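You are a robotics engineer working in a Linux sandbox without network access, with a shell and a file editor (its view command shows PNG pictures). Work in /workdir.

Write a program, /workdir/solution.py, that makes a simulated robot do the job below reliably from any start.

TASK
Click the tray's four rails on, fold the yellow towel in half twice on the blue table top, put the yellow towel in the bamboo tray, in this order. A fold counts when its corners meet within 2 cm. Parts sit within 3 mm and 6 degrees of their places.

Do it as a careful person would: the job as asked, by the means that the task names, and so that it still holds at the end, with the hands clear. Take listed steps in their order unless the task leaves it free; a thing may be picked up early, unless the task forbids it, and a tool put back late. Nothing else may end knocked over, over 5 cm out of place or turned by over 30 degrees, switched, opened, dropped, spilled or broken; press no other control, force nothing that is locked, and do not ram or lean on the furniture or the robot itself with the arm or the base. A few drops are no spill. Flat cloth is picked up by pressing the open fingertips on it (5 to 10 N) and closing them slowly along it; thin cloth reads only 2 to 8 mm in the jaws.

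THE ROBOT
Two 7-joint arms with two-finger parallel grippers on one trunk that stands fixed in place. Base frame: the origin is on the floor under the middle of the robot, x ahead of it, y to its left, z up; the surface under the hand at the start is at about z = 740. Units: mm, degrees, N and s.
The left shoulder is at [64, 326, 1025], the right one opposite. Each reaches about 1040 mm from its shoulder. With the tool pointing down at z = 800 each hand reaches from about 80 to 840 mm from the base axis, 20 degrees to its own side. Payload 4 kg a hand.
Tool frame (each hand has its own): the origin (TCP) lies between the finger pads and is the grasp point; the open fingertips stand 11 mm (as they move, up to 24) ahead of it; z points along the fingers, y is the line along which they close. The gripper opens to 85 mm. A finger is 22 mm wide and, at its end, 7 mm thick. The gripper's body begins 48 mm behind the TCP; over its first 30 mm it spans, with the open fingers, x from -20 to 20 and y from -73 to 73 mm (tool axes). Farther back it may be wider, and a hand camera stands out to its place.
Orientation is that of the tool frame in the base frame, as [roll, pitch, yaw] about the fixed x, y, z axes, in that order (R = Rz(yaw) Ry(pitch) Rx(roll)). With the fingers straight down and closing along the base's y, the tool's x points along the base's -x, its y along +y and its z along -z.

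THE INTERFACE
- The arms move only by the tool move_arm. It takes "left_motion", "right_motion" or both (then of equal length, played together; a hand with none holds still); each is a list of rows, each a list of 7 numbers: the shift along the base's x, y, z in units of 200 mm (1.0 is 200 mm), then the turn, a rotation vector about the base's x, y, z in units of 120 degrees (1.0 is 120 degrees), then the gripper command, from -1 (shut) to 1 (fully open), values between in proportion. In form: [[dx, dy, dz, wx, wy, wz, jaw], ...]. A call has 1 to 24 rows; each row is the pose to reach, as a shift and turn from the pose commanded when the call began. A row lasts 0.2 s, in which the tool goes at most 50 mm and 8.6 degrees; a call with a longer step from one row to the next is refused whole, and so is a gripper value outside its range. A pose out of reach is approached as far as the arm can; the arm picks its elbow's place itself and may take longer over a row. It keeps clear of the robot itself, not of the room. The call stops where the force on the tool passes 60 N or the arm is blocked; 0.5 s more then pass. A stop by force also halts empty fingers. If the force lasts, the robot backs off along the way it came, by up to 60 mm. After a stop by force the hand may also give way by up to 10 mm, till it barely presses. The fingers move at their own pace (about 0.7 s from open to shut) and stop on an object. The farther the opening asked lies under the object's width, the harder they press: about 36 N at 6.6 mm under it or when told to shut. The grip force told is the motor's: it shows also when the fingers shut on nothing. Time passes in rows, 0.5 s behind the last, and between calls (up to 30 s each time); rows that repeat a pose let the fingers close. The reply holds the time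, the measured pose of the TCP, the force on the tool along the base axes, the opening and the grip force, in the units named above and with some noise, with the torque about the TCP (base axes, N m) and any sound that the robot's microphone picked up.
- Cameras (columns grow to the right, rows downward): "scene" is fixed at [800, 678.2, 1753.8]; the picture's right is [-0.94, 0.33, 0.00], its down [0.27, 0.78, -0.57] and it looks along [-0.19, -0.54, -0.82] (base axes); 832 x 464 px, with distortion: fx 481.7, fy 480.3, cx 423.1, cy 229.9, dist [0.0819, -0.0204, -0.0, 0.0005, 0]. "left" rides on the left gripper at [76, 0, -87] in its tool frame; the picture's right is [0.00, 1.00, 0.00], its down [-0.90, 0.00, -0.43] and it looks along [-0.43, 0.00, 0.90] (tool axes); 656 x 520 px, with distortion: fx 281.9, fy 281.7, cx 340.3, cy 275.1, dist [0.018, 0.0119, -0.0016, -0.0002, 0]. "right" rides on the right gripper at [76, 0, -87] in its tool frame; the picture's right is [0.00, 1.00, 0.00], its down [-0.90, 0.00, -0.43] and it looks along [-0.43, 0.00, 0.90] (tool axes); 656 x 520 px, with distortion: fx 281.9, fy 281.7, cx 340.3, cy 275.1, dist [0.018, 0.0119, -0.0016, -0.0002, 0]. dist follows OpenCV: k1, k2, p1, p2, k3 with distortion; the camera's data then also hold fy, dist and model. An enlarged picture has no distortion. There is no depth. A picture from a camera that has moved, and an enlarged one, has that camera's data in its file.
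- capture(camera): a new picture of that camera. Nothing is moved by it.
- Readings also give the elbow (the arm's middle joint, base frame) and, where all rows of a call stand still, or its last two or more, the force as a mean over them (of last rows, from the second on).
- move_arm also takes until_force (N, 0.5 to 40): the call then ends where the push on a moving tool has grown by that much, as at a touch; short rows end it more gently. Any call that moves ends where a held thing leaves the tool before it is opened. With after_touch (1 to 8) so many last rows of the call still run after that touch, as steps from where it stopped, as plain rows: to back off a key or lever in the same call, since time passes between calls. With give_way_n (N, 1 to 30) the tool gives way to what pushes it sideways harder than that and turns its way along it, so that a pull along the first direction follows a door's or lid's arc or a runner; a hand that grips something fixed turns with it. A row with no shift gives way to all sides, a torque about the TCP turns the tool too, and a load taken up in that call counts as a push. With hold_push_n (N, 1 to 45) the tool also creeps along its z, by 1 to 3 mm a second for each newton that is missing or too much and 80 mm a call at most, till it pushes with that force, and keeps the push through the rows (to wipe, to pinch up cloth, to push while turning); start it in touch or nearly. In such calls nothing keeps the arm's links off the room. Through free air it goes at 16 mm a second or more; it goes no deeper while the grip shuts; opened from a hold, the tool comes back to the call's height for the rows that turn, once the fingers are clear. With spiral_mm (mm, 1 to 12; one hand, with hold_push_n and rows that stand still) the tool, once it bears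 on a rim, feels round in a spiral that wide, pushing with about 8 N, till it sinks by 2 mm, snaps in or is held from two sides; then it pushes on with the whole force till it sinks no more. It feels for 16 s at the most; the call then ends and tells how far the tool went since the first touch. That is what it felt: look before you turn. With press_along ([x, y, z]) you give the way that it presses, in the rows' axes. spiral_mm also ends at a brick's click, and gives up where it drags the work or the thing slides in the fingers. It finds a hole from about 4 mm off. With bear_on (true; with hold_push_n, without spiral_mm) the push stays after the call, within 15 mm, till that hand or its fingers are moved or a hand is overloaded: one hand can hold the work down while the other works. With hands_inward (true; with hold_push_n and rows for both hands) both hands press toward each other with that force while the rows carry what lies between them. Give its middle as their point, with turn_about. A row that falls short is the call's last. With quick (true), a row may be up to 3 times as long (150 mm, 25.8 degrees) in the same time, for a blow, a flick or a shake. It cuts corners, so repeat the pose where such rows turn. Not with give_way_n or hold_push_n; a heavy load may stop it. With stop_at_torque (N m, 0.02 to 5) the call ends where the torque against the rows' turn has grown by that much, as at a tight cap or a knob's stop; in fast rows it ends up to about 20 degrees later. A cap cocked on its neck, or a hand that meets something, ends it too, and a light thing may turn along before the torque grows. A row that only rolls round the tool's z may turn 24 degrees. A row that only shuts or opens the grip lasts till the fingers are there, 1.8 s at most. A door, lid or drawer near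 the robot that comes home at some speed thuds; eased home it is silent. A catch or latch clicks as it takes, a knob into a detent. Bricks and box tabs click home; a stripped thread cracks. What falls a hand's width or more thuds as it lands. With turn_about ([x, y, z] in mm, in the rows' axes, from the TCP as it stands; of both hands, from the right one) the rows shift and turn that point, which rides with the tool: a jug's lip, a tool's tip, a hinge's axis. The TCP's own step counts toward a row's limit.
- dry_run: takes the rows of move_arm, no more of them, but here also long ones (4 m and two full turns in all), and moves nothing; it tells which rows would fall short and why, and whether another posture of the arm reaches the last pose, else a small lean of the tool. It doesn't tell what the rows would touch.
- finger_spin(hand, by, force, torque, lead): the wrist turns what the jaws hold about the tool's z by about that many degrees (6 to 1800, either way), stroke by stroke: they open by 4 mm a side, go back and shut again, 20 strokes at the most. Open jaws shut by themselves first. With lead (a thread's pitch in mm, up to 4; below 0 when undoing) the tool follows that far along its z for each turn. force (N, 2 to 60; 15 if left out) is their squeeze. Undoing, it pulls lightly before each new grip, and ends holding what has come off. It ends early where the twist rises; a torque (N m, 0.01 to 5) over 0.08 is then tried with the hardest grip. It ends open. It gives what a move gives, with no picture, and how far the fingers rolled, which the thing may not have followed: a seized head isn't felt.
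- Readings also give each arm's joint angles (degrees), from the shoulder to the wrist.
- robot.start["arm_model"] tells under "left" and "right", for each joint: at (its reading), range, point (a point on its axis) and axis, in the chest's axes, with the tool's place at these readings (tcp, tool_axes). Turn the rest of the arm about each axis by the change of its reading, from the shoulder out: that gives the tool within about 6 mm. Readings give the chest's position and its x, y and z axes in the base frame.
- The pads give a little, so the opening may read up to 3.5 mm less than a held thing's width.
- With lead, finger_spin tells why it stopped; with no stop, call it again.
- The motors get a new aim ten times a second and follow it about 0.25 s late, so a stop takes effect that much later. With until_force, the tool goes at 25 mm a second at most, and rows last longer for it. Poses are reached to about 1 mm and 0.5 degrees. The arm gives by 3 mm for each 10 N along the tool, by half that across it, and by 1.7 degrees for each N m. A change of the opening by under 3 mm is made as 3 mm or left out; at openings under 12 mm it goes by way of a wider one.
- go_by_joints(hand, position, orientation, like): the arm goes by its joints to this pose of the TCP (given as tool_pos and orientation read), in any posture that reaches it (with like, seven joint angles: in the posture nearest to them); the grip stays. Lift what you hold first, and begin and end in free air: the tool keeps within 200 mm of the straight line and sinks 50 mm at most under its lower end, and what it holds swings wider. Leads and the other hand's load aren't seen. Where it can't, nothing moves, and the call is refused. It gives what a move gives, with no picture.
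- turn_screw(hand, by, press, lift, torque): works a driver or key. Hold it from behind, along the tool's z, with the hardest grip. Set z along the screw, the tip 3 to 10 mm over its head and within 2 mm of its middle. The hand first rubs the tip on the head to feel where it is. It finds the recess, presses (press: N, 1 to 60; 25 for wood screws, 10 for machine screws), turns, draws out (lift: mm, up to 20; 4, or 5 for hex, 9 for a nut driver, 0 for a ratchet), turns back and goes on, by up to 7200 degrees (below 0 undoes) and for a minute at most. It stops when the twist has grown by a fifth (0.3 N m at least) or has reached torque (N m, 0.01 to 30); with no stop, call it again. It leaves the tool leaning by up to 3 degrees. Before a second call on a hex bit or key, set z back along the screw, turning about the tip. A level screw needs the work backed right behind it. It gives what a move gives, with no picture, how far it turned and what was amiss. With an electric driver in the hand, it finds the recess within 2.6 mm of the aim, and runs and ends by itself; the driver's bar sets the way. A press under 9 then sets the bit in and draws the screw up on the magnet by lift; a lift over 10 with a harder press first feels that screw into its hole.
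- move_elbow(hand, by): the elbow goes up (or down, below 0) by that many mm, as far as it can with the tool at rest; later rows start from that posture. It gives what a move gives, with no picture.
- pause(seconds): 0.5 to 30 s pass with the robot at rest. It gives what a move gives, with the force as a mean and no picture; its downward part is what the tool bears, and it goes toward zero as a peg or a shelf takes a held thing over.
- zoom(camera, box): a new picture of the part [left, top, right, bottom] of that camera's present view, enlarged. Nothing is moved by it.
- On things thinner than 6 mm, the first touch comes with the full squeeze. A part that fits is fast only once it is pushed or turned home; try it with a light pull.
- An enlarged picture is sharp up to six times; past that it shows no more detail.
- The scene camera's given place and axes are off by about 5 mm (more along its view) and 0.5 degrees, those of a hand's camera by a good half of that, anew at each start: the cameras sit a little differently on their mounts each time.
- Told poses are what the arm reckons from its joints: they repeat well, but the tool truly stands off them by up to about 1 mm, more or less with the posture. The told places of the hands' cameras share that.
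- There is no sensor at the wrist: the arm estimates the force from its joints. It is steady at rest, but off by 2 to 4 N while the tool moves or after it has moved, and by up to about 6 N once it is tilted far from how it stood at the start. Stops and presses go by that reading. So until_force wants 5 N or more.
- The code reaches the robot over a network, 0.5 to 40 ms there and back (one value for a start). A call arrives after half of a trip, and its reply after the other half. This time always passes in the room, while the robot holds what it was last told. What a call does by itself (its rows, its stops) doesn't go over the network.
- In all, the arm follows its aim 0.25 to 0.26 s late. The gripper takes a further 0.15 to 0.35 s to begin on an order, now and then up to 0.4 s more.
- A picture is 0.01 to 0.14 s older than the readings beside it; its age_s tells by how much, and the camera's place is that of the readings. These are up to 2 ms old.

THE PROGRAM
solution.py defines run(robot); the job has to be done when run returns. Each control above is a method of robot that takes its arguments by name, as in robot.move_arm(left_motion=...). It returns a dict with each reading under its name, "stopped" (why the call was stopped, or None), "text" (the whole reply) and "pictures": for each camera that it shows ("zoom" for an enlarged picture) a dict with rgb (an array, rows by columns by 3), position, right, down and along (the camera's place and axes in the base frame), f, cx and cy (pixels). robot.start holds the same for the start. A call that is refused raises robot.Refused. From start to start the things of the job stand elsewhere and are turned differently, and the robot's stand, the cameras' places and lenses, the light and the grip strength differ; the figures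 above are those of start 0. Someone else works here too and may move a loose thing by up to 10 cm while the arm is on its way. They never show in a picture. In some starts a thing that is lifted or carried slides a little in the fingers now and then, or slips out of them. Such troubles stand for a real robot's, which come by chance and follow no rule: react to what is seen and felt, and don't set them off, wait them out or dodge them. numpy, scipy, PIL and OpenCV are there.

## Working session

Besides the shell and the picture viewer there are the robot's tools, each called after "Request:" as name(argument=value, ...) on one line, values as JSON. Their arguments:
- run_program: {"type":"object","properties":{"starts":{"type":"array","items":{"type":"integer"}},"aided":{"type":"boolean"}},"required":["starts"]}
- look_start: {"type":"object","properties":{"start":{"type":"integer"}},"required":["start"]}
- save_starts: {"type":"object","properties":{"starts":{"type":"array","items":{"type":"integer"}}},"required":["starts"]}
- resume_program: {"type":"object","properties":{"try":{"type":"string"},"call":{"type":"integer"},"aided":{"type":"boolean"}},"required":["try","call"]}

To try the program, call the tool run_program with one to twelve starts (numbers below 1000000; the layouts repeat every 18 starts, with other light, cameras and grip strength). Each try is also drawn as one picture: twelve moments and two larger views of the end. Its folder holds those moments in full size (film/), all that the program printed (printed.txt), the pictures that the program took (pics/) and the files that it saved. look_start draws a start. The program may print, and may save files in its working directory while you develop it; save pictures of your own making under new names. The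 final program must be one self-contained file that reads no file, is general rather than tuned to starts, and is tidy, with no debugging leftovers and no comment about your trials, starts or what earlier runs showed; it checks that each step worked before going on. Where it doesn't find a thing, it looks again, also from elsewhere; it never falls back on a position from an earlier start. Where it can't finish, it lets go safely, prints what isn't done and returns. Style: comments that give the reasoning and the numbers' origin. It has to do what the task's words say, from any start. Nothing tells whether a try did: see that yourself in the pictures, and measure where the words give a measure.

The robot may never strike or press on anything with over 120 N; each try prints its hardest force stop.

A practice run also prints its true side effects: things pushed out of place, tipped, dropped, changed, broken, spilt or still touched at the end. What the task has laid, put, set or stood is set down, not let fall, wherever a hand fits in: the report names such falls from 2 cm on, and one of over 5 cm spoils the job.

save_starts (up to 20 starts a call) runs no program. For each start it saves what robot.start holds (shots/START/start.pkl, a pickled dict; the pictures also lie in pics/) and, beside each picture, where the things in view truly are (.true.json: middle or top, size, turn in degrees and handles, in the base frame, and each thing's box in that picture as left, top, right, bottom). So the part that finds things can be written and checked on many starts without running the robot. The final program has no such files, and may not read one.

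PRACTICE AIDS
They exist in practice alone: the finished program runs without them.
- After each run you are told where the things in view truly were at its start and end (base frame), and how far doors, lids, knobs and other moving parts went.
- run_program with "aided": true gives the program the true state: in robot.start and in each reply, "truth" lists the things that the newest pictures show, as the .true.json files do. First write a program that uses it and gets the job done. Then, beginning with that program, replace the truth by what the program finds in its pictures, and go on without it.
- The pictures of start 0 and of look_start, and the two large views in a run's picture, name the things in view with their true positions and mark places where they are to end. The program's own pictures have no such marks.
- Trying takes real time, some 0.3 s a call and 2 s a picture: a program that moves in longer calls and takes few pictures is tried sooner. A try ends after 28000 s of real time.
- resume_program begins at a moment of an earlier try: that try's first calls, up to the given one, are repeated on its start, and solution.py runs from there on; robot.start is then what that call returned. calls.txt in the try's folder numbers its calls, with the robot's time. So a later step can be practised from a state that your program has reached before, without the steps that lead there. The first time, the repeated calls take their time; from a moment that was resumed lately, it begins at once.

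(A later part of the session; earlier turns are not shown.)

Request:
run_program(starts=[175,176,177,178,179,181,182,183,185,187,188,190], aided=true)

```text
start 175: the program ran to its end; ended at 720 s after 544 calls; force stops 0; side effects: none; picture: runs/077_start175/film.png
truly, at the start (base frame, mm): bamboo tray middle [532.0, -330.0, 758.0], turned -119.0 degrees; long tray rail middle [451.0, 317.0, 753.0], turned -79.0 degrees; long tray rail middle [489.0, 421.0, 747.0], turned -76.0 degrees; short tray rail middle [467.0, 174.0, 747.0], turned -77.0 degrees; short tray rail middle [358.0, 92.0, 747.0], turned -113.0 degrees; yellow towel middle [519.0, -41.0, 760.0], its own corners [[458.0, 59.0, 741.0], [455.0, -84.0, 741.0], [633.0, -103.0, 741.0], [579.0, 87.0, 741.0]], 22% lying open; blue table top top [571.0, -65.0, 740.0], turned 90.0 degrees; bamboo tray top [532.0, -330.0, 748.0], turned 61.0 degrees; cutlery divider middle [411.0, 510.0, 795.0], turned -90.0 degrees; cutlery holder middle [508.0, 510.0, 784.0], turned -90.0 degrees; cutlery divider middle [375.0, 510.0, 795.0], turned -90.0 degrees; divider packing middle [393.0, 510.0, 752.0], turned -90.0 degrees; drain bung middle [313.0, 510.0, 751.0], turned -90.0 degrees; glass prong middle [485.0, 595.0, 801.0], turned -90.0 degrees; glass prong middle [529.0, 595.0, 801.0], turned -90.0 degrees; glass prong middle [441.0, 595.0, 801.0], turned -90.0 degrees
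truly, at the end (base frame, mm): bamboo tray middle [448.0, -295.0, 758.0], turned -179.0 degrees; long tray rail middle [554.0, -293.0, 779.0], turned -179.0 degrees; long tray rail middle [342.0, -296.0, 779.0], turned 1.0 degrees; short tray rail middle [446.0, -152.0, 779.0], turned 1.0 degrees; short tray rail middle [450.0, -438.0, 779.0], turned 1.0 degrees; yellow towel middle [457.0, -297.0, 753.0], its own corners [[522.0, -401.0, 755.0], [542.0, -396.0, 752.0], [516.0, -420.0, 749.0], [540.0, -406.0, 753.0]], 26% lying open; blue table top top [571.0, -65.0, 740.0], turned 90.0 degrees; bamboo tray top [448.0, -295.0, 748.0], turned 1.0 degrees; cutlery divider middle [411.0, 510.0, 795.0], turned -90.0 degrees; cutlery divider middle [375.0, 510.0, 795.0], turned -90.0 degrees; cutlery holder middle [508.0, 510.0, 784.0], turned -90.0 degrees; divider packing middle [393.0, 510.0, 752.0], turned -90.0 degrees; glass prong middle [397.0, 595.0, 801.0], turned -90.0 degrees; glass prong middle [441.0, 595.0, 801.0], turned -90.0 degrees; drain bung middle [313.0, 510.0, 751.0], turned -90.0 degrees; glass prong middle [485.0, 595.0, 801.0], turned -90.0 degrees
Trying again, because the jaws missed the rail
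The rails are on, and the folded towel lies in the tray.

start 176: the program ran to its end; ended at 81 s after 56 calls; force stops 0; side effects: none; picture: runs/077_start176/film.png
truly, at the start (base frame, mm): bamboo tray middle [529.0, -338.0, 758.0], turned 18.0 degrees; long tray rail middle [498.0, 481.0, 747.0], turned -86.0 degrees; long tray rail middle [644.0, 414.0, 747.0], turned -94.0 degrees; short tray rail middle [606.0, 290.0, 747.0], turned 129.0 degrees; short tray rail middle [439.0, 240.0, 747.0], turned -58.0 degrees; yellow towel middle [669.0, 74.0, 759.0], its own corners [[587.0, 170.0, 741.0], [620.0, 22.0, 741.0], [789.0, 18.0, 745.0], [742.0, 176.0, 761.0]], 22% lying open; blue table top top [670.0, 35.0, 740.0], turned 90.0 degrees; bamboo tray top [529.0, -338.0, 748.0], turned -162.0 degrees; cutlery divider middle [475.0, 610.0, 795.0], turned -90.0 degrees; cutlery divider middle [511.0, 610.0, 795.0], turned -90.0 degrees
truly, at the end (base frame, mm): bamboo tray middle [529.0, -338.0, 758.0], turned 18.0 degrees; long tray rail middle [498.0, 481.0, 747.0], turned -86.0 degrees; long tray rail middle [644.0, 414.0, 747.0], turned -94.0 degrees; short tray rail middle [606.0, 290.0, 747.0], turned 129.0 degrees; short tray rail middle [439.0, 240.0, 747.0], turned -58.0 degrees; yellow towel middle [669.0, 74.0, 759.0], its own corners [[587.0, 170.0, 741.0], [620.0, 22.0, 741.0], [789.0, 18.0, 745.0], [742.0, 176.0, 761.0]], 22% lying open; blue table top top [670.0, 35.0, 740.0], turned 90.0 degrees; bamboo tray top [529.0, -338.0, 748.0], turned -162.0 degrees; cutlery divider middle [475.0, 610.0, 795.0], turned -90.0 degrees; cutlery divider middle [511.0, 610.0, 795.0], turned -90.0 degrees; drain bung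 middle [413.0, 610.0, 751.0], turned -90.0 degrees; divider packing middle [493.0, 610.0, 752.0], turned -90.0 degrees; glass prong middle [497.0, 695.0, 801.0], turned -90.0 degrees; cutlery holder middle [608.0, 610.0, 784.0], turned -90.0 degrees; glass prong middle [541.0, 695.0, 801.0], turned -90.0 degrees; glass prong middle [585.0, 695.0, 801.0], turned -90.0 degrees
Stopped, because the tray could not be measured. Not done: click the four rails on; fold the towel twice; put the towel in the tray

start 177: the program ran to its end; ended at 737 s after 546 calls; force stops 0; side effects: none; picture: runs/077_start177/film.png
truly, at the start (base frame, mm): bamboo tray middle [524.0, -247.0, 758.0], turned 92.0 degrees; long tray rail middle [506.0, 391.0, 747.0], turned -102.0 degrees; long tray rail middle [583.0, 234.0, 747.0], turned -113.0 degrees; short tray rail middle [299.0, 360.0, 747.0], turned -133.0 degrees; short tray rail middle [311.0, 122.0, 747.0], turned 54.0 degrees; yellow towel middle [469.0, 9.0, 760.0], its own corners [[408.0, 109.0, 741.0], [405.0, -34.0, 741.0], [583.0, -53.0, 741.0], [529.0, 137.0, 741.0]], 22% lying open; blue table top top [520.0, -15.0, 740.0], turned 90.0 degrees; bamboo tray top [524.0, -247.0, 748.0], turned -88.0 degrees; cutlery holder middle [458.0, 560.0, 784.0], turned -90.0 degrees; cutlery divider middle [361.0, 560.0, 795.0], turned -90.0 degrees; cutlery divider middle [325.0, 560.0, 795.0], turned -90.0 degrees; glass prong middle [479.0, 645.0, 801.0], turned -90.0 degrees; divider packing middle [343.0, 560.0, 752.0], turned -90.0 degrees; glass prong middle [435.0, 645.0, 801.0], turned -90.0 degrees; glass prong middle [391.0, 645.0, 801.0], turned -90.0 degrees
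truly, at the end (base frame, mm): bamboo tray middle [454.0, -290.0, 758.0], turned 179.0 degrees; long tray rail middle [560.0, -292.0, 779.0], turned 179.0 degrees; long tray rail middle [348.0, -288.0, 779.0], turned 179.0 degrees; short tray rail middle [452.0, -433.0, 779.0], turned 179.0 degrees; short tray rail middle [457.0, -147.0, 779.0], turned 179.0 degrees; yellow towel middle [456.0, -288.0, 754.0], its own corners [[507.0, -391.0, 754.0], [481.0, -359.0, 751.0], [536.0, -395.0, 750.0], [537.0, -391.0, 750.0]], 26% lying open; blue table top top [520.0, -15.0, 740.0], turned 90.0 degrees; bamboo tray top [454.0, -290.0, 748.0], turned -1.0 degrees; cutlery divider middle [361.0, 560.0, 795.0], turned -90.0 degrees; cutlery divider middle [325.0, 560.0, 795.0], turned -90.0 degrees; cutlery holder middle [458.0, 560.0, 784.0], turned -90.0 degrees; divider packing middle [343.0, 560.0, 752.0], turned -90.0 degrees; glass prong middle [391.0, 645.0, 801.0], turned -90.0 degrees; glass prong middle [435.0, 645.0, 801.0], turned -90.0 degrees; glass prong middle [347.0, 645.0, 801.0], turned -90.0 degrees; drain bung middle [263.0, 560.0, 751.0], turned -90.0 degrees
The rails are on, and the folded towel lies in the tray.

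start 178: the program ran to its end; ended at 739 s after 548 calls; force stops 0; side effects: none; picture: runs/077_start178/film.png
truly, at the start (base frame, mm): bamboo tray middle [559.0, -289.0, 758.0], turned -170.0 degrees; long tray rail middle [569.0, 462.0, 747.0], turned 51.0 degrees; long tray rail middle [594.0, 332.0, 747.0], turned -82.0 degrees; short tray rail middle [625.0, 254.0, 747.0], turned -175.0 degrees; short tray rail middle [521.0, 112.0, 747.0], turned -116.0 degrees; yellow towel middle [729.0, -12.0, 759.0], its own corners [[663.0, 98.0, 741.0], [650.0, -60.0, 741.0], [835.0, -84.0, 744.0], [811.0, 103.0, 741.0]], 25% lying open; bamboo tray top [559.0, -289.0, 748.0], turned 10.0 degrees; cutlery divider middle [525.0, 560.0, 795.0], turned -90.0 degrees; cutlery divider middle [561.0, 560.0, 795.0], turned -90.0 degrees; drain bung middle [463.0, 560.0, 751.0], turned -90.0 degrees; divider packing middle [543.0, 560.0, 752.0], turned -90.0 degrees
truly, at the end (base frame, mm): bamboo tray middle [531.0, -289.0, 758.0], turned -179.0 degrees; long tray rail middle [425.0, -290.0, 779.0], turned 1.0 degrees; long tray rail middle [637.0, -287.0, 779.0], turned 1.0 degrees; short tray rail middle [529.0, -146.0, 779.0], turned 1.0 degrees; short tray rail middle [533.0, -432.0, 779.0], turned 1.0 degrees; yellow towel middle [536.0, -284.0, 752.0], its own corners [[605.0, -393.0, 755.0], [621.0, -386.0, 754.0], [623.0, -383.0, 751.0], [610.0, -386.0, 749.0]], 26% lying open; blue table top top [721.0, -15.0, 740.0], turned 90.0 degrees; bamboo tray top [531.0, -289.0, 748.0], turned 1.0 degrees; cutlery divider middle [525.0, 560.0, 795.0], turned -90.0 degrees; drain bung middle [463.0, 560.0, 751.0], turned -90.0 degrees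; cutlery divider middle [561.0, 560.0, 795.0], turned -90.0 degrees; divider packing middle [543.0, 560.0, 752.0], turned -90.0 degrees; cutlery holder middle [658.0, 560.0, 784.0], turned -90.0 degrees
The rails are on, and the folded towel lies in the tray.

start 179: the program ran to its end; ended at 601 s after 440 calls; force stops 0; side effects: none; picture: runs/077_start179/film.png
truly, at the start (base frame, mm): bamboo tray middle [598.0, -316.0, 758.0], turned 92.0 degrees; long tray rail middle [381.0, 124.0, 747.0], turned 102.0 degrees; long tray rail middle [365.0, 356.0, 747.0], turned -120.0 degrees; short tray rail middle [432.0, 240.0, 753.0], turned -1.0 degrees; short tray rail middle [639.0, 174.0, 747.0], turned -108.0 degrees; yellow towel middle [519.0, -41.0, 760.0], its own corners [[458.0, 59.0, 741.0], [455.0, -84.0, 741.0], [633.0, -103.0, 741.0], [579.0, 87.0, 741.0]], 22% lying open; blue table top top [571.0, -65.0, 740.0], turned 90.0 degrees; bamboo tray top [598.0, -316.0, 748.0], turned -88.0 degrees; cutlery holder middle [508.0, 510.0, 784.0], turned -90.0 degrees; cutlery divider middle [375.0, 510.0, 795.0], turned -90.0 degrees; divider packing middle [393.0, 510.0, 752.0], turned -90.0 degrees
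truly, at the end (base frame, mm): bamboo tray middle [454.0, -290.0, 758.0], turned 178.0 degrees; long tray rail middle [560.0, -293.0, 779.0], turned 178.0 degrees; long tray rail middle [348.0, -286.0, 779.0], turned 178.0 degrees; short tray rail middle [450.0, -433.0, 779.0], turned -2.0 degrees; short tray rail middle [459.0, -147.0, 779.0], turned -2.0 degrees; yellow towel middle [458.0, -286.0, 753.0], its own corners [[524.0, -395.0, 751.0], [513.0, -409.0, 754.0], [547.0, -385.0, 749.0], [501.0, -400.0, 750.0]], 27% lying open; blue table top top [571.0, -65.0, 740.0], turned 90.0 degrees; bamboo tray top [454.0, -290.0, 748.0], turned -2.0 degrees; cutlery divider middle [411.0, 510.0, 795.0], turned -90.0 degrees; cutlery divider middle [375.0, 510.0, 795.0], turned -90.0 degrees; cutlery holder middle [508.0, 510.0, 784.0], turned -90.0 degrees; divider packing middle [393.0, 510.0, 752.0], turned -90.0 degrees; glass prong middle [397.0, 595.0, 801.0], turned -90.0 degrees; glass prong middle [441.0, 595.0, 801.0], turned -90.0 degrees; drain bung middle [313.0, 510.0, 751.0], turned -90.0 degrees; glass prong middle [485.0, 595.0, 801.0], turned -90.0 degrees
The rails are on, and the folded towel lies in the tray.

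start 181: the program ran to its end; ended at 728 s after 514 calls; force stops 0; side effects: none; picture: runs/077_start181/film.png
truly, at the start (base frame, mm): bamboo tray middle [571.0, -422.0, 758.0], turned -16.0 degrees; long tray rail middle [525.0, 433.0, 747.0], turned -75.0 degrees; long tray rail middle [463.0, 143.0, 747.0], turned 92.0 degrees; short tray rail middle [420.0, 289.0, 747.0], turned 59.0 degrees; short tray rail middle [595.0, 272.0, 747.0], turned 4.0 degrees; yellow towel middle [569.0, 9.0, 760.0], its own corners [[508.0, 109.0, 741.0], [505.0, -34.0, 741.0], [683.0, -53.0, 741.0], [629.0, 137.0, 741.0]], 22% lying open; blue table top top [621.0, -15.0, 740.0], turned 90.0 degrees; bamboo tray top [571.0, -422.0, 748.0], turned 164.0 degrees; cutlery divider middle [461.0, 560.0, 795.0], turned -90.0 degrees; cutlery divider middle [425.0, 560.0, 795.0], turned -90.0 degrees
truly, at the end (base frame, mm): bamboo tray middle [450.0, -292.0, 758.0], turned -2.0 degrees; long tray rail middle [344.0, -290.0, 779.0], turned 178.0 degrees; long tray rail middle [555.0, -295.0, 779.0], turned 178.0 degrees; short tray rail middle [446.0, -435.0, 779.0], turned -2.0 degrees; short tray rail middle [453.0, -150.0, 779.0], turned -2.0 degrees; yellow towel middle [452.0, -290.0, 753.0], its own corners [[521.0, -386.0, 754.0], [514.0, -405.0, 753.0], [533.0, -402.0, 749.0], [533.0, -392.0, 750.0]], 24% lying open; blue table top top [621.0, -15.0, 740.0], turned 90.0 degrees; bamboo tray top [450.0, -292.0, 748.0], turned 178.0 degrees; cutlery divider middle [425.0, 560.0, 795.0], turned -90.0 degrees; cutlery divider middle [461.0, 560.0, 795.0], turned -90.0 degrees; drain bung middle [363.0, 560.0, 751.0], turned -90.0 degrees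; divider packing middle [443.0, 560.0, 752.0], turned -90.0 degrees; cutlery holder middle [558.0, 560.0, 784.0], turned -90.0 degrees
Trying again, because stopped in row 3 (left hand): the held thing left the tool
Trying again, because stopped in row 3 (left hand): the held thing left the tool
The rails are on, and the folded towel lies in the tray.

start 182: the program ran to its end; ended at 611 s after 468 calls; force stops 0; side effects: none; picture: runs/077_start182/film.png
truly, at the start (base frame, mm): bamboo tray middle [657.0, -403.0, 758.0], turned -31.0 degrees; long tray rail middle [519.0, 318.0, 747.0], turned 91.0 degrees; long tray rail middle [629.0, 224.0, 753.0], turned -116.0 degrees; short tray rail middle [720.0, 97.0, 747.0], turned -152.0 degrees; short tray rail middle [451.0, -65.0, 747.0], turned -96.0 degrees; yellow towel middle [657.0, -98.0, 760.0], its own corners [[625.0, 14.0, 741.0], [577.0, -127.0, 749.0], [754.0, -172.0, 742.0], [769.0, -8.0, 751.0]], 21% lying open; bamboo tray top [657.0, -403.0, 748.0], turned 149.0 degrees; cutlery divider middle [475.0, 460.0, 795.0], turned -90.0 degrees; cutlery divider middle [511.0, 460.0, 795.0], turned -90.0 degrees
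truly, at the end (base frame, mm): bamboo tray middle [489.0, -292.0, 758.0], turned -1.0 degrees; long tray rail middle [595.0, -293.0, 779.0], turned 179.0 degrees; long tray rail middle [383.0, -290.0, 779.0], turned -1.0 degrees; short tray rail middle [488.0, -435.0, 779.0], turned -1.0 degrees; short tray rail middle [491.0, -149.0, 779.0], turned -1.0 degrees; yellow towel middle [496.0, -289.0, 753.0], its own corners [[560.0, -402.0, 752.0], [572.0, -396.0, 754.0], [576.0, -399.0, 750.0], [583.0, -385.0, 751.0]], 25% lying open; blue table top top [670.0, -115.0, 740.0], turned 90.0 degrees; bamboo tray top [489.0, -292.0, 748.0], turned 179.0 degrees; cutlery divider middle [475.0, 460.0, 795.0], turned -90.0 degrees; cutlery divider middle [511.0, 460.0, 795.0], turned -90.0 degrees; drain bung middle [413.0, 460.0, 751.0], turned -90.0 degrees; divider packing middle [493.0, 460.0, 752.0], turned -90.0 degrees; cutlery holder middle [608.0, 460.0, 784.0], turned -90.0 degrees
Trying again, because the jaws missed the rail
The rails are on, and the folded towel lies in the tray.

start 183: the program ran to its end; ended at 674 s after 494 calls; force stops 0; side effects: none; picture: runs/077_start183/film.png
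truly, at the start (base frame, mm): bamboo tray middle [583.0, -395.0, 758.0], turned -64.0 degrees; long tray rail middle [475.0, 307.0, 747.0], turned 85.0 degrees; long tray rail middle [472.0, 237.0, 747.0], turned 95.0 degrees; short tray rail middle [566.0, 83.0, 747.0], turned 173.0 degrees; short tray rail middle [612.0, 166.0, 747.0], turned -168.0 degrees; yellow towel middle [569.0, -91.0, 760.0], its own corners [[508.0, 9.0, 741.0], [505.0, -134.0, 741.0], [683.0, -153.0, 741.0], [629.0, 37.0, 741.0]], 22% lying open; blue table top top [621.0, -115.0, 740.0], turned 90.0 degrees; bamboo tray top [583.0, -395.0, 748.0], turned 116.0 degrees; cutlery divider middle [461.0, 460.0, 795.0], turned -90.0 degrees; cutlery divider middle [425.0, 460.0, 795.0], turned -90.0 degrees; cutlery holder middle [558.0, 460.0, 784.0], turned -90.0 degrees; divider packing middle [443.0, 460.0, 752.0], turned -90.0 degrees; drain bung middle [363.0, 460.0, 751.0], turned -90.0 degrees; glass prong middle [491.0, 545.0, 801.0], turned -90.0 degrees; glass prong middle [535.0, 545.0, 801.0], turned -90.0 degrees; glass prong middle [579.0, 545.0, 801.0], turned -90.0 degrees
truly, at the end (base frame, mm): bamboo tray middle [450.0, -292.0, 758.0], turned -2.0 degrees; long tray rail middle [344.0, -289.0, 779.0], turned 178.0 degrees; long tray rail middle [556.0, -295.0, 779.0], turned 178.0 degrees; short tray rail middle [454.0, -149.0, 779.0], turned -2.0 degrees; short tray rail middle [446.0, -435.0, 779.0], turned -2.0 degrees; yellow towel middle [452.0, -290.0, 753.0], its own corners [[517.0, -411.0, 751.0], [519.0, -410.0, 751.0], [538.0, -381.0, 755.0], [537.0, -376.0, 752.0]], 27% lying open; blue table top top [621.0, -115.0, 740.0], turned 90.0 degrees; bamboo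 tray top [450.0, -292.0, 748.0], turned 178.0 degrees; cutlery divider middle [425.0, 460.0, 795.0], turned -90.0 degrees; cutlery divider middle [461.0, 460.0, 795.0], turned -90.0 degrees; glass prong middle [447.0, 545.0, 801.0], turned -90.0 degrees; drain bung middle [363.0, 460.0, 751.0], turned -90.0 degrees; divider packing middle [443.0, 460.0, 752.0], turned -90.0 degrees; glass prong middle [491.0, 545.0, 801.0], turned -90.0 degrees; cutlery holder middle [558.0, 460.0, 784.0], turned -90.0 degrees; glass prong middle [535.0, 545.0, 801.0], turned -90.0 degrees
The rails are on, and the folded towel lies in the tray.

start 185: the program ran to its end; ended at 549 s after 405 calls; force stops 0; side effects: none; picture: runs/077_start185/film.png
truly, at the start (base frame, mm): bamboo tray middle [506.0, -350.0, 758.0], turned 103.0 degrees; long tray rail middle [622.0, 274.0, 747.0], turned 29.0 degrees; long tray rail middle [426.0, 283.0, 747.0], turned 95.0 degrees; short tray rail middle [355.0, 33.0, 747.0], turned 132.0 degrees; short tray rail middle [373.0, 180.0, 747.0], turned 45.0 degrees; yellow towel middle [532.0, -32.0, 758.0], its own corners [[454.0, 70.0, 741.0], [464.0, -67.0, 741.0], [639.0, -98.0, 744.0], [579.0, 85.0, 741.0]], 24% lying open; blue table top top [571.0, -65.0, 740.0], turned 90.0 degrees; bamboo tray top [506.0, -350.0, 748.0], turned -77.0 degrees
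truly, at the end (base frame, mm): bamboo tray middle [452.0, -290.0, 758.0], turned 179.0 degrees; long tray rail middle [558.0, -292.0, 779.0], turned 179.0 degrees; long tray rail middle [346.0, -288.0, 779.0], turned 179.0 degrees; short tray rail middle [455.0, -147.0, 779.0], turned -1.0 degrees; short tray rail middle [450.0, -433.0, 779.0], turned -1.0 degrees; yellow towel middle [454.0, -286.0, 752.0], its own corners [[525.0, -397.0, 751.0], [536.0, -386.0, 757.0], [537.0, -392.0, 751.0], [533.0, -383.0, 749.0]], 25% lying open; blue table top top [571.0, -65.0, 740.0], turned 90.0 degrees; bamboo tray top [452.0, -290.0, 748.0], turned -1.0 degrees; cutlery divider middle [411.0, 510.0, 795.0], turned -90.0 degrees; cutlery divider middle [375.0, 510.0, 795.0], turned -90.0 degrees; cutlery holder middle [508.0, 510.0, 784.0], turned -90.0 degrees; divider packing middle [393.0, 510.0, 752.0], turned -90.0 degrees; glass prong middle [397.0, 595.0, 801.0], turned -90.0 degrees; glass prong middle [441.0, 595.0, 801.0], turned -90.0 degrees; drain bung middle [313.0, 510.0, 751.0], turned -90.0 degrees; glass prong middle [485.0, 595.0, 801.0], turned -90.0 degrees
The rails are on, and the folded towel lies in the tray.

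start 187: the program ran to its end; ended at 685 s after 523 calls; force stops 0; side effects: none; picture: runs/077_start187/film.png
truly, at the start (base frame, mm): bamboo tray middle [660.0, -311.0, 758.0], turned 83.0 degrees; long tray rail middle [577.0, 399.0, 747.0], turned 109.0 degrees; long tray rail middle [623.0, 313.0, 753.0], turned -92.0 degrees; short tray rail middle [718.0, 141.0, 747.0], turned -23.0 degrees; short tray rail middle [431.0, 84.0, 747.0], turned -107.0 degrees; yellow towel middle [619.0, -41.0, 760.0], its own corners [[558.0, 59.0, 741.0], [555.0, -84.0, 741.0], [733.0, -103.0, 741.0], [679.0, 87.0, 741.0]], 22% lying open; blue table top top [670.0, -65.0, 740.0], turned 90.0 degrees; bamboo tray top [660.0, -311.0, 748.0], turned -97.0 degrees; cutlery divider middle [511.0, 510.0, 795.0], turned -90.0 degrees; cutlery divider middle [475.0, 510.0, 795.0], turned -90.0 degrees; cutlery holder middle [608.0, 510.0, 784.0], turned -90.0 degrees; divider packing middle [493.0, 510.0, 752.0], turned -90.0 degrees; drain bung middle [413.0, 510.0, 751.0], turned -90.0 degrees; glass prong middle [497.0, 595.0, 801.0], turned -90.0 degrees; glass prong middle [541.0, 595.0, 801.0], turned -90.0 degrees
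truly, at the end (base frame, mm): bamboo tray middle [587.0, -343.0, 758.0], turned 91.0 degrees; long tray rail middle [584.0, -237.0, 779.0], turned 91.0 degrees; long tray rail middle [590.0, -449.0, 779.0], turned -89.0 degrees; short tray rail middle [444.0, -347.0, 779.0], turned 91.0 degrees; short tray rail middle [730.0, -340.0, 779.0], turned 91.0 degrees; yellow towel middle [558.0, 34.0, 742.0], its own corners [[388.0, 251.0, 741.0], [419.0, -192.0, 741.0], [723.0, -125.0, 741.0], [704.0, 264.0, 742.0]], 94% lying open; blue table top top [670.0, -65.0, 740.0], turned 90.0 degrees; bamboo tray top [587.0, -343.0, 748.0], turned -89.0 degrees; cutlery holder middle [608.0, 510.0, 784.0], turned -90.0 degrees; cutlery divider middle [511.0, 510.0, 795.0], turned -90.0 degrees; cutlery divider middle [475.0, 510.0, 795.0], turned -90.0 degrees; divider packing middle [493.0, 510.0, 752.0], turned -90.0 degrees; drain bung middle [413.0, 510.0, 751.0], turned -90.0 degrees
Stopped, because the towel would not lie flat. Not done: fold the towel twice; put the towel in the tray

start 188: the program ran to its end; ended at 644 s after 501 calls; force stops 0; side effects: none; picture: runs/077_start188/film.png
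truly, at the start (base frame, mm): bamboo tray middle [572.0, -396.0, 758.0], turned -126.0 degrees; long tray rail middle [524.0, 323.0, 753.0], turned -92.0 degrees; long tray rail middle [477.0, 240.0, 753.0], turned -66.0 degrees; short tray rail middle [619.0, 120.0, 747.0], turned 33.0 degrees; short tray rail middle [432.0, 80.0, 747.0], turned -118.0 degrees; yellow towel middle [569.0, -91.0, 760.0], its own corners [[508.0, 9.0, 741.0], [505.0, -134.0, 741.0], [683.0, -153.0, 741.0], [629.0, 37.0, 741.0]], 22% lying open; blue table top top [621.0, -115.0, 740.0], turned 90.0 degrees; bamboo tray top [572.0, -396.0, 748.0], turned 54.0 degrees; cutlery divider middle [461.0, 460.0, 795.0], turned -90.0 degrees; cutlery divider middle [425.0, 460.0, 795.0], turned -90.0 degrees; cutlery holder middle [558.0, 460.0, 784.0], turned -90.0 degrees; divider packing middle [443.0, 460.0, 752.0], turned -90.0 degrees; drain bung middle [363.0, 460.0, 751.0], turned -90.0 degrees; glass prong middle [491.0, 545.0, 801.0], turned -90.0 degrees; glass prong middle [535.0, 545.0, 801.0], turned -90.0 degrees; glass prong middle [447.0, 545.0, 801.0], turned -90.0 degrees
truly, at the end (base frame, mm): bamboo tray middle [450.0, -287.0, 758.0], turned -179.0 degrees; long tray rail middle [344.0, -290.0, 779.0], turned 1.0 degrees; long tray rail middle [556.0, -284.0, 779.0], turned -179.0 degrees; short tray rail middle [446.0, -144.0, 779.0], turned 1.0 degrees; short tray rail middle [453.0, -430.0, 779.0], turned 1.0 degrees; yellow towel middle [451.0, -282.0, 752.0], its own corners [[527.0, -389.0, 752.0], [540.0, -381.0, 756.0], [540.0, -379.0, 750.0], [538.0, -375.0, 749.0]], 25% lying open; blue table top top [621.0, -115.0, 740.0], turned 90.0 degrees; bamboo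 tray top [450.0, -287.0, 748.0], turned 1.0 degrees; cutlery divider middle [425.0, 460.0, 795.0], turned -90.0 degrees; cutlery divider middle [461.0, 460.0, 795.0], turned -90.0 degrees; drain bung middle [363.0, 460.0, 751.0], turned -90.0 degrees; divider packing middle [443.0, 460.0, 752.0], turned -90.0 degrees; cutlery holder middle [558.0, 460.0, 784.0], turned -90.0 degrees
The rails are on, and the folded towel lies in the tray.

start 190: the program ran to its end; ended at 549 s after 397 calls; force stops 0; side effects: none; picture: runs/077_start190/film.png
truly, at the start (base frame, mm): bamboo tray middle [428.0, -419.0, 758.0], turned 112.0 degrees; long tray rail middle [351.0, 402.0, 747.0], turned 72.0 degrees; long tray rail middle [606.0, 278.0, 747.0], turned -16.0 degrees; short tray rail middle [321.0, 299.0, 753.0], turned 19.0 degrees; short tray rail middle [368.0, 159.0, 747.0], turned -171.0 degrees; yellow towel middle [517.0, 4.0, 760.0], its own corners [[454.0, 113.0, 741.0], [449.0, -36.0, 741.0], [605.0, -86.0, 741.0], [612.0, 114.0, 741.0]], 23% lying open; blue table top top [520.0, -15.0, 740.0], turned 90.0 degrees; bamboo tray top [428.0, -419.0, 748.0], turned -68.0 degrees; cutlery holder middle [458.0, 560.0, 784.0], turned -90.0 degrees; cutlery divider middle [361.0, 560.0, 795.0], turned -90.0 degrees; cutlery divider middle [325.0, 560.0, 795.0], turned -90.0 degrees
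truly, at the end (base frame, mm): bamboo tray middle [449.0, -294.0, 758.0], turned 178.0 degrees; long tray rail middle [343.0, -291.0, 779.0], turned 178.0 degrees; long tray rail middle [555.0, -298.0, 779.0], turned 178.0 degrees; short tray rail middle [444.0, -437.0, 779.0], turned -2.0 degrees; short tray rail middle [454.0, -152.0, 779.0], turned -2.0 degrees; yellow towel middle [460.0, -297.0, 753.0], its own corners [[513.0, -416.0, 749.0], [533.0, -405.0, 755.0], [534.0, -405.0, 752.0], [541.0, -398.0, 751.0]], 26% lying open; blue table top top [520.0, -15.0, 740.0], turned 90.0 degrees; bamboo tray top [449.0, -294.0, 748.0], turned -2.0 degrees; cutlery holder middle [458.0, 560.0, 784.0], turned -90.0 degrees; glass prong middle [391.0, 645.0, 801.0], turned -90.0 degrees; glass prong middle [435.0, 645.0, 801.0], turned -90.0 degrees; glass prong middle [479.0, 645.0, 801.0], turned -90.0 degrees; prong packing middle [413.0, 645.0, 753.0], turned -90.0 degrees
The rails are on, and the folded towel lies in the tray.
```

```bash
cd /workdir; python3 dev/an4.py 077 | cut -c1-170; python3 dev/an6.py 077 | cut -c1-200; grep -h "entry" runs/077*/log.txt | awk '{printf "%s ",$4}'; tail -20 runs/077_start176/log.txt | cut -c1-250
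```

```text
start175  0 {}
   491s] SPREAD [457.7 310.2 446.7 308.7] [5.1 5.1 7.7 3.7] 2.90
  F1 (0.88 0.00)  (11.0 0.00) (0.91 -5.50)  (2.00 5.00) (0.93 -4.00)  (3.00 3.00)
     P1 ( 20   3) P2 ( 14  -2) [325.2 229.9 317.4 226.3] [4.8 4.8 3.  4.7] 1.03 misfit 11.8
  ir P1 (  6   0) P2 (  3   0) [321.  227.8 321.6 227.7] [3.8 3.9 3.9 3.8] 1.78 misfit 7.63 top  757 752 w8.40 85.2 w3.10 2.40
  FOLD2  MAX 20  P2t (  1  12) P1t ( 16   0) P1b ( 15   0)  [167.8 232.4 159.8 246.2] [20.3  6.9  6.9 20.3] 9.22 mi w8.40 6.80
  STOWED MAX 36  P2t ( 14 -24) P1t ( 19  -6) P1b ( 24 -26)  [257.  168.2 227.3 162.9] [26.6 26.6 12.5 24.7] [ 460.8
  ! [544 720s] PRINT The rails are on, and the folded towel lies in the tray.
start176 
start177  0 {}
   446s] SPREAD [449.8 317.9 451.7 312.2] [5.  4.6 3.4 3.6] 4.66
  F1 (0.88 0.00)  (6.00 -37.0) (0.80 -20.0)  (7.00 22.0) (0.87 -12.5)  (4.00 8.00) (0.91 -10.5)  (-2.00 -34.0) (0.81 -20.0)  (3.00 22.0) (0.88 -10.5)  (6.00 -26.0) (0.82 
     P1 ( 17   2) P2 ( 11  -1) [323.3 230.5 318.1 225.6] [3.4 4.5 4.1 4.6] 1.43 misfit 13.0
  ir P1 ( 12   1) P2 ( 11   1) [320.3 229.  322.  227.5] [5.3 3.9 3.9 5.3] 0.93 misfit 10.0 top  758 754 w2.80 85.1 w2.50 1.70 w2.50 2.00
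  FOLD2  MAX 72  P2t (  5   7) P1t ( 38  28) P1b ( 50  51)  [162.8 238.2 169.7 229.5] [ 4.6 11.9 11.9  4.6] 6.07 mi w7.60 6.40
  STOWED MAX 66  P2t (  4  -1) P1t (  4  29) P1b ( 36  55)  [227.9 155.7 227.3 163.9] [4.4 6.1 4.2 4.9] [ 457.8 -28
  ! [546 737s] PRINT The rails are on, and the folded towel lies in the tray.
start178  0 {}
   484s] SPREAD [451.5 317.1 439.1 310.2] [6.6 6.  6.1 6.6] 8.75
  F1 (0.88 0.00)  (10.0 0.00) (0.91 -5.00)  (-4.00 2.00) (0.90 -2.00)  (-2.00 2.00)
     P1 ( 12   9) P2 ( 16  -1) [324.7 226.  319.1 228. ] [4.6 8.5 8.5 4.6] 1.01 misfit 8.51
  ir P1 (  5   4) P2 ( 10   3) [319.6 226.6 320.9 228. ] [3.1 7.2 7.2 3.1] 0.94 misfit 8.06 top  757 753 w9.10 85.1 w7.20 2.40
  FOLD2  MAX 13  P2t (  3  12) P1t (  1   8) P1b ( -5   4)  [153.7 237.3 170.4 226.3] [ 5.  14.5 14.5  3.5] 9.19 mi w12.5 6.40
  STOWED MAX 21  P2t ( -3  13) P1t (-10  18) P1b ( -3   2)  [232.6 154.3 215.8 169. ] [6.1 3.4 4.1 6.1] [ 533.7 -27
  ! [548 739s] PRINT The rails are on, and the folded towel lies in the tray.
start179  0 {}
   391s] SPREAD [450.9 314.9 446.3 308.2] [4.9 3.6 5.5 4.9] 3.64
  F1 (0.88 0.00)  (2.00 1.00)
     P1 (  9   7) P2 ( 15   0) [324.4 230.1 315.3 224.5] [4.1 5.3 3.2 2.6] 2.90 misfit 12.1
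  ir P1 (  2   5) P2 (  5   4) [318.5 226.6 322.6 226.1] [2.5 7.7 7.7 3.6] 3.01 misfit 7.69 top  767 752 w7.80 85.1 w3.00 3.00
  FOLD2  MAX 43  P2t (-10  41) P1t (  5  34) P1b ( -1  26)  [151.3 240.5 182.1 224.9] [ 9.3 11.3 15.1 15.1] 3.69 mi w6.70 13.3
  STOWED MAX 48  P2t (-15  46) P1t (-10  23) P1b (-24  34)  [244.4 157.8 231.5 182. ] [29.   7.8 10.7 29. ] [ 459.9
  ! [440 601s] PRINT The rails are on, and the folded towel lies in the tray.
start181  0 {}
   490s] SPREAD [446.9 314.5 453.6 313.6] [4.6 4.6 3.5 3.2] 1.06
  F1 (0.88 0.00)  (9.00 -4.00) (0.89 -6.50)  (5.00 1.00) (0.91 -8.50)  (7.00 0.00) (0.93 -12.0)  (0.00 -2.00)
     P1 ( 40   3) P2 ( 12   2) [320.9 230.  320.8 226.4] [3.1 7.3 7.3 7.6] 6.01 misfit 11.9
  ir P1 ( 30   5) P2 (  3   2) [319.1 226.  322.6 228.3] [3.6 5.  5.  4.2] 0.68 misfit 8.51 top  764 758 w5.30 84.9 w5.30 2.30
  FOLD2  MAX 20  P2t (  1  19) P1t ( 14   4) P1b ( -3   9)  [163.  238.8 172.5 227.5] [ 5.1 13.6 13.6  5.9] 5.93 mi w5.50 6.90
  STOWED MAX 23  P2t ( 10   0) P1t ( 16  12) P1b ( -3  19)  [230.2 155.3 234.7 169.3] [ 6.4 10.3 11.4 11.4] [ 452.5
  ! [514 728s] PRINT The rails are on, and the folded towel lies in the tray.
start182  0 {}
   382s] SPREAD [454.1 314.9 439.  311.1] [2.7 8.7 8.7 5.6] 17.2
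  F1 (0.88 0.00)  (7.00 -5.00) (0.89 -6.00)  (0.00 -2.00)
     P1 (  2  -3) P2 ( 12   6) [326.4 228.8 317.9 222.3] [3.7 8.1 8.1 3.7] 12.2 misfit 9.53
  ir P1 ( -1   1) P2 (  6   3) [320.9 227.6 319.3 224.3] [2.8 4.4 4.4 3.1] 8.54 misfit 7.24 top  757 751 w10.4 85.1 w9.50 2.50
  FOLD2  MAX 19  P2t (  1  19) P1t (  7  10) P1b ( -1   9)  [162.6 229.8 171.4 227.5] [4.3 7.4 7.4 3.4] 0.60 misfit w9.20 7.60
  STOWED MAX 29  P2t ( 14  -7) P1t ( -3  16) P1b (  3   4)  [233.1 152.2 216.4 164.6] [10.   4.   3.2 10. ] [ 495.5
  ! [468 611s] PRINT The rails are on, and the folded towel lies in the tray.
start183  0 {}
   457s] SPREAD [449.4 316.6 450.9 316. ] [3.1 6.8 7.6 7.6] 4.95
  F1 (0.88 0.00)  (7.00 4.00) (0.91 -1.50)  (2.00 2.00)
     P1 ( 21   6) P2 ( 12  -2) [328.1 229.5 321.9 218.3] [6.4 9.6 9.6 4.7] 2.92 misfit 11.4
  ir P1 ( 19   7) P2 (  5   3) [324.  227.8 325.6 219.7] [4.  7.2 7.2 4.1] 2.67 misfit 9.60 top  771 763 w8.10 85.2 w5.60 2.80
  FOLD2  MAX 34  P2t ( -2  26) P1t (  1  12) P1b (  1  34)  [142.5 238.7 176.1 239.6] [ 3.4  8.7 13.8 13.8] 0.47 mi w8.10 5.90
  STOWED MAX 40  P2t (  5   1) P1t (-30  21) P1b (-29  19)  [256.8 163.  214.3 163.2] [21.4 21.4  6.9 16.4] [ 452. 
  ! [494 674s] PRINT The rails are on, and the folded towel lies in the tray.
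start185  0 {}
   332s] SPREAD [444.7 313.  453.4 316.5] [3.8 5.1 5.1 4.7] 9.25
  F1 (0.88 0.00)  (10.0 8.00) (0.93 -1.00)  (3.00 3.00)
     P1 ( 17  11) P2 ( 13  -8) [323.7 230.5 314.9 214.3] [6.7 6.7 3.3 6.1] 1.55 misfit 19.4
  ir P1 (-12  16) P2 (  4   0) [319.8 227.9 321.5 218.4] [3.6 4.4 7.4 3.3] 0.45 misfit 11.2 top  773 761 w7.20 85.1 w5.90 2.30
  FOLD2  MAX 15  P2t (  5  11) P1t ( -1   6) P1b (  8  -2)  [160.1 236.  173.  226.6] [4.3 5.7 6.6 6.6] 6.86 misfit w12.4 5.60
  STOWED MAX 17  P2t (  9   4) P1t ( -5  12) P1b (  6   1)  [233.2 155.  220.  163.9] [5.5 4.4 3.9 5.5] [ 450.4 -28
  ! [405 549s] PRINT The rails are on, and the folded towel lies in the tray.
start187  0 {}
  ! se the towel would not lie flat. Not done: fold the towel twice; put the towel in the tray
start188  0 {}
   407s] SPREAD [454.8 315.  446.7 309.3] [6.2 4.  8.2 6.2] 10.1
  F1 (0.88 0.00)  (7.00 -1.00) (0.90 -4.00)  (4.00 2.00) (0.91 -5.00)  (3.00 1.00)
     P1 (  8   0) P2 ( 16   1) [327.9 228.9 316.6 225.1] [5.7 4.4 3.7 5.7] 0.36 misfit 10.9
  ir P1 (  7   0) P2 (  5   1) [319.7 225.8 319.  227.3] [2.4 5.3 5.3 3.1] 2.07 misfit 6.55 top  755 752 w7.70 85.0 w3.80 2.40
  FOLD2  MAX 12  P2t (  4   7) P1t (  3   4) P1b ( -4   1)  [161.6 235.8 170.3 231.9] [4.8 9.1 9.1 4.7] 3.04 misfit w10.8 7.70
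  STOWED MAX 18  P2t (  4   2) P1t (-10  13) P1b ( -2   0)  [233.2 148.9 216.  166.5] [5.2 5.1 5.1 5.2] [ 449.2 -27
  ! [501 644s] PRINT The rails are on, and the folded towel lies in the tray.
start190  0 {}
   334s] SPREAD [451.2 309.5 452.1 314.4] [4.  2.9 3.3 4. ] 6.35
  F1 (0.88 0.00)  (7.00 4.00) (0.91 -1.50)  (0.00 3.00)
     P1 (  4   3) P2 (  8   1) [317.8 225.3 321.3 225.5] [3.5 6.  6.  4.7] 4.07 misfit 6.03
  ir P1 ( -3   3) P2 (  8   3) [318.1 226.1 322.8 226.8] [2.3 6.3 6.3 4.8] 3.59 misfit 6.80 top  757 751 w9.10 85.1 w7.60 2.30
  FOLD2  MAX 14  P2t ( -1  14) P1t ( -5  10) P1b ( -2   5)  [158.9 234.3 171.2 227.6] [2.8 6.3 6.3 5.4] 0.78 misfit w7.20 4.60
  STOWED MAX 33  P2t (  7  -7) P1t (-11  21) P1b (  0   1)  [227.3 149.  229.9 171.4] [12.2  4.2  3.7 12.2] [ 460.1
  ! [397 550s] PRINT The rails are on, and the folded towel lies in the tray.
077.175 scoop t(-17 -31) b(-24 -26) len (158.5 176.5) seen-P2b(  2   0) P2t(  0  11)
      held t(-19 -29  21) b(-23 -23  15) open t( -6 -37  13) b( -9 -31   9) tip-P2b( 28  39) off dt( -7  -2) db( -4  -7) dP2b(  0   2) 
      END P2t (  1  12  -1) P1t ( 16   0   5) P1b ( 15   0   3)
077.177 scoop t(-13 -24) b(-29 -32) scoop t( -1   4) b(-13 -14) len (164.5 182.5) seen-P2b(  0  -2) P2t(  3   8)
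      held t(  1   6  -5) b( 14 -10 -34) open t(  4  -4  -5) b( 13  16 -20) tip-P2b( 37  35) off dt( -3  -4) db(  0   0) dP2b(-10   7) 
      END P2t (  5   7  -1) P1t ( 38  28  13) P1b ( 50  51   1)
077.178 scoop t(-20 -29) b(-27 -30) len (158.5 107.5) seen-P2b(  1  -1) P2t(  3  12)
      held t(-19 -24  20) b(-22 -27  20) open t(-15 -27  19) b(-22 -32  10) tip-P2b( 23  45) off dt( -7 -10) db( -6  -8) dP2b(  5  -3) 
      END P2t (  3  12  -2) P1t (  1   8   4) P1b ( -5   4   3)
077.179 scoop t(-29 -10) b(-37 -22) len (152.5 196.5) seen-P2b(  2  -1) P2t(-13  42)
      held t(-25 -11  -7) b(-28 -21 -18) open t(-28 -12 -17) b(-35 -21 -21) tip-P2b( 33  47) off dt( -1   0) db(  0   0) dP2b( -4  -5) 
      END P2t (-10  41   2) P1t (  5  34   5) P1b ( -1  26   3)
077.181 scoop t( -9 -30) b(-26 -28) len (166.5 184.5) seen-P2b( -1   1) P2t(  1  19)
      held t(-11 -27  21) b(-26 -22  18) open t(-11 -34  13) b(-26 -32   5) tip-P2b( 28  43) off dt( -4  -5) db( -5  -3) dP2b( -2  -1) 
      END P2t (  1  19   0) P1t ( 14   4   5) P1b ( -3   9   4)
077.182 scoop t(-21 -31) b(-26 -27) len (164.5 163.5) seen-P2b(  1   3) P2t(  0  18)
      held t(-21 -28  21) b(-26 -23  16) open t(-20 -31   9) b(-26 -30   6) tip-P2b( 29  46) off dt( -3  -5) db( -4  -7) dP2b(  0  -2) 
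      END P2t (  1  19   1) P1t (  7  10   7) P1b ( -1   9   5)
077.183 scoop t(-16 -27) b(-27  -1) len (152.5 141.5) seen-P2b( -1  -1) P2t( -2  26)
      held t(-16 -25   6) b(-21 -10 -10) open t(-20 -28  -1) b(-24  -9 -18) tip-P2b( 30  40) off dt( -9  -1) db( -5   2) dP2b( -2   0) 
      END P2t ( -2  26   0) P1t (  1  12  11) P1b (  1  34   3)
077.185 scoop t(-25 -24) b(-17 -32) len (163.5 160.5) seen-P2b( -1   0) P2t(  5  11)
      held t(-26 -23  18) b(-15 -30  22) open t(-22 -32   9) b(-13 -35  15) tip-P2b( 26  43) off dt( -5  -4) db( -5 -10) dP2b(  0  -1) 
      END P2t (  5  11  -1) P1t ( -1   6   3) P1b (  8  -2   6)
077.188 scoop t(-16 -31) b(-26 -30) len (163.5 158.5) seen-P2b(  0  -2) P2t(  3   7)
      held t(-17 -28  23) b(-26 -25  20) open t(-19 -33  11) b(-26 -32   7) tip-P2b( 28  41) off dt( -7  -3) db( -6  -7) dP2b( -1   0) 
      END P2t (  4   7  -2) P1t (  3   4   5) P1b ( -4   1   3)
077.190 scoop t(-29 -28) b(-26 -28) len (163.5 163.5) seen-P2b(  1   0) P2t( -1  14)
      held t(-28 -25  21) b(-25 -24  18) open t(-28 -30   7) b(-26 -31   7) tip-P2b( 29  43) off dt( -6  -4) db( -5  -8) dP2b(  0  -1) 
      END P2t ( -1  14  -2) P1t ( -5  10   3) P1b ( -2   5   3)
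100.0 57.5 56.4 100.0 89.0 100.0 91.3 98.2 100.0 99.4 100.0 [56 81s] PRINT Stopped, because the tray could not be measured. Not done: click the four rails on; fold the towel twice; put the towel in the tray
```

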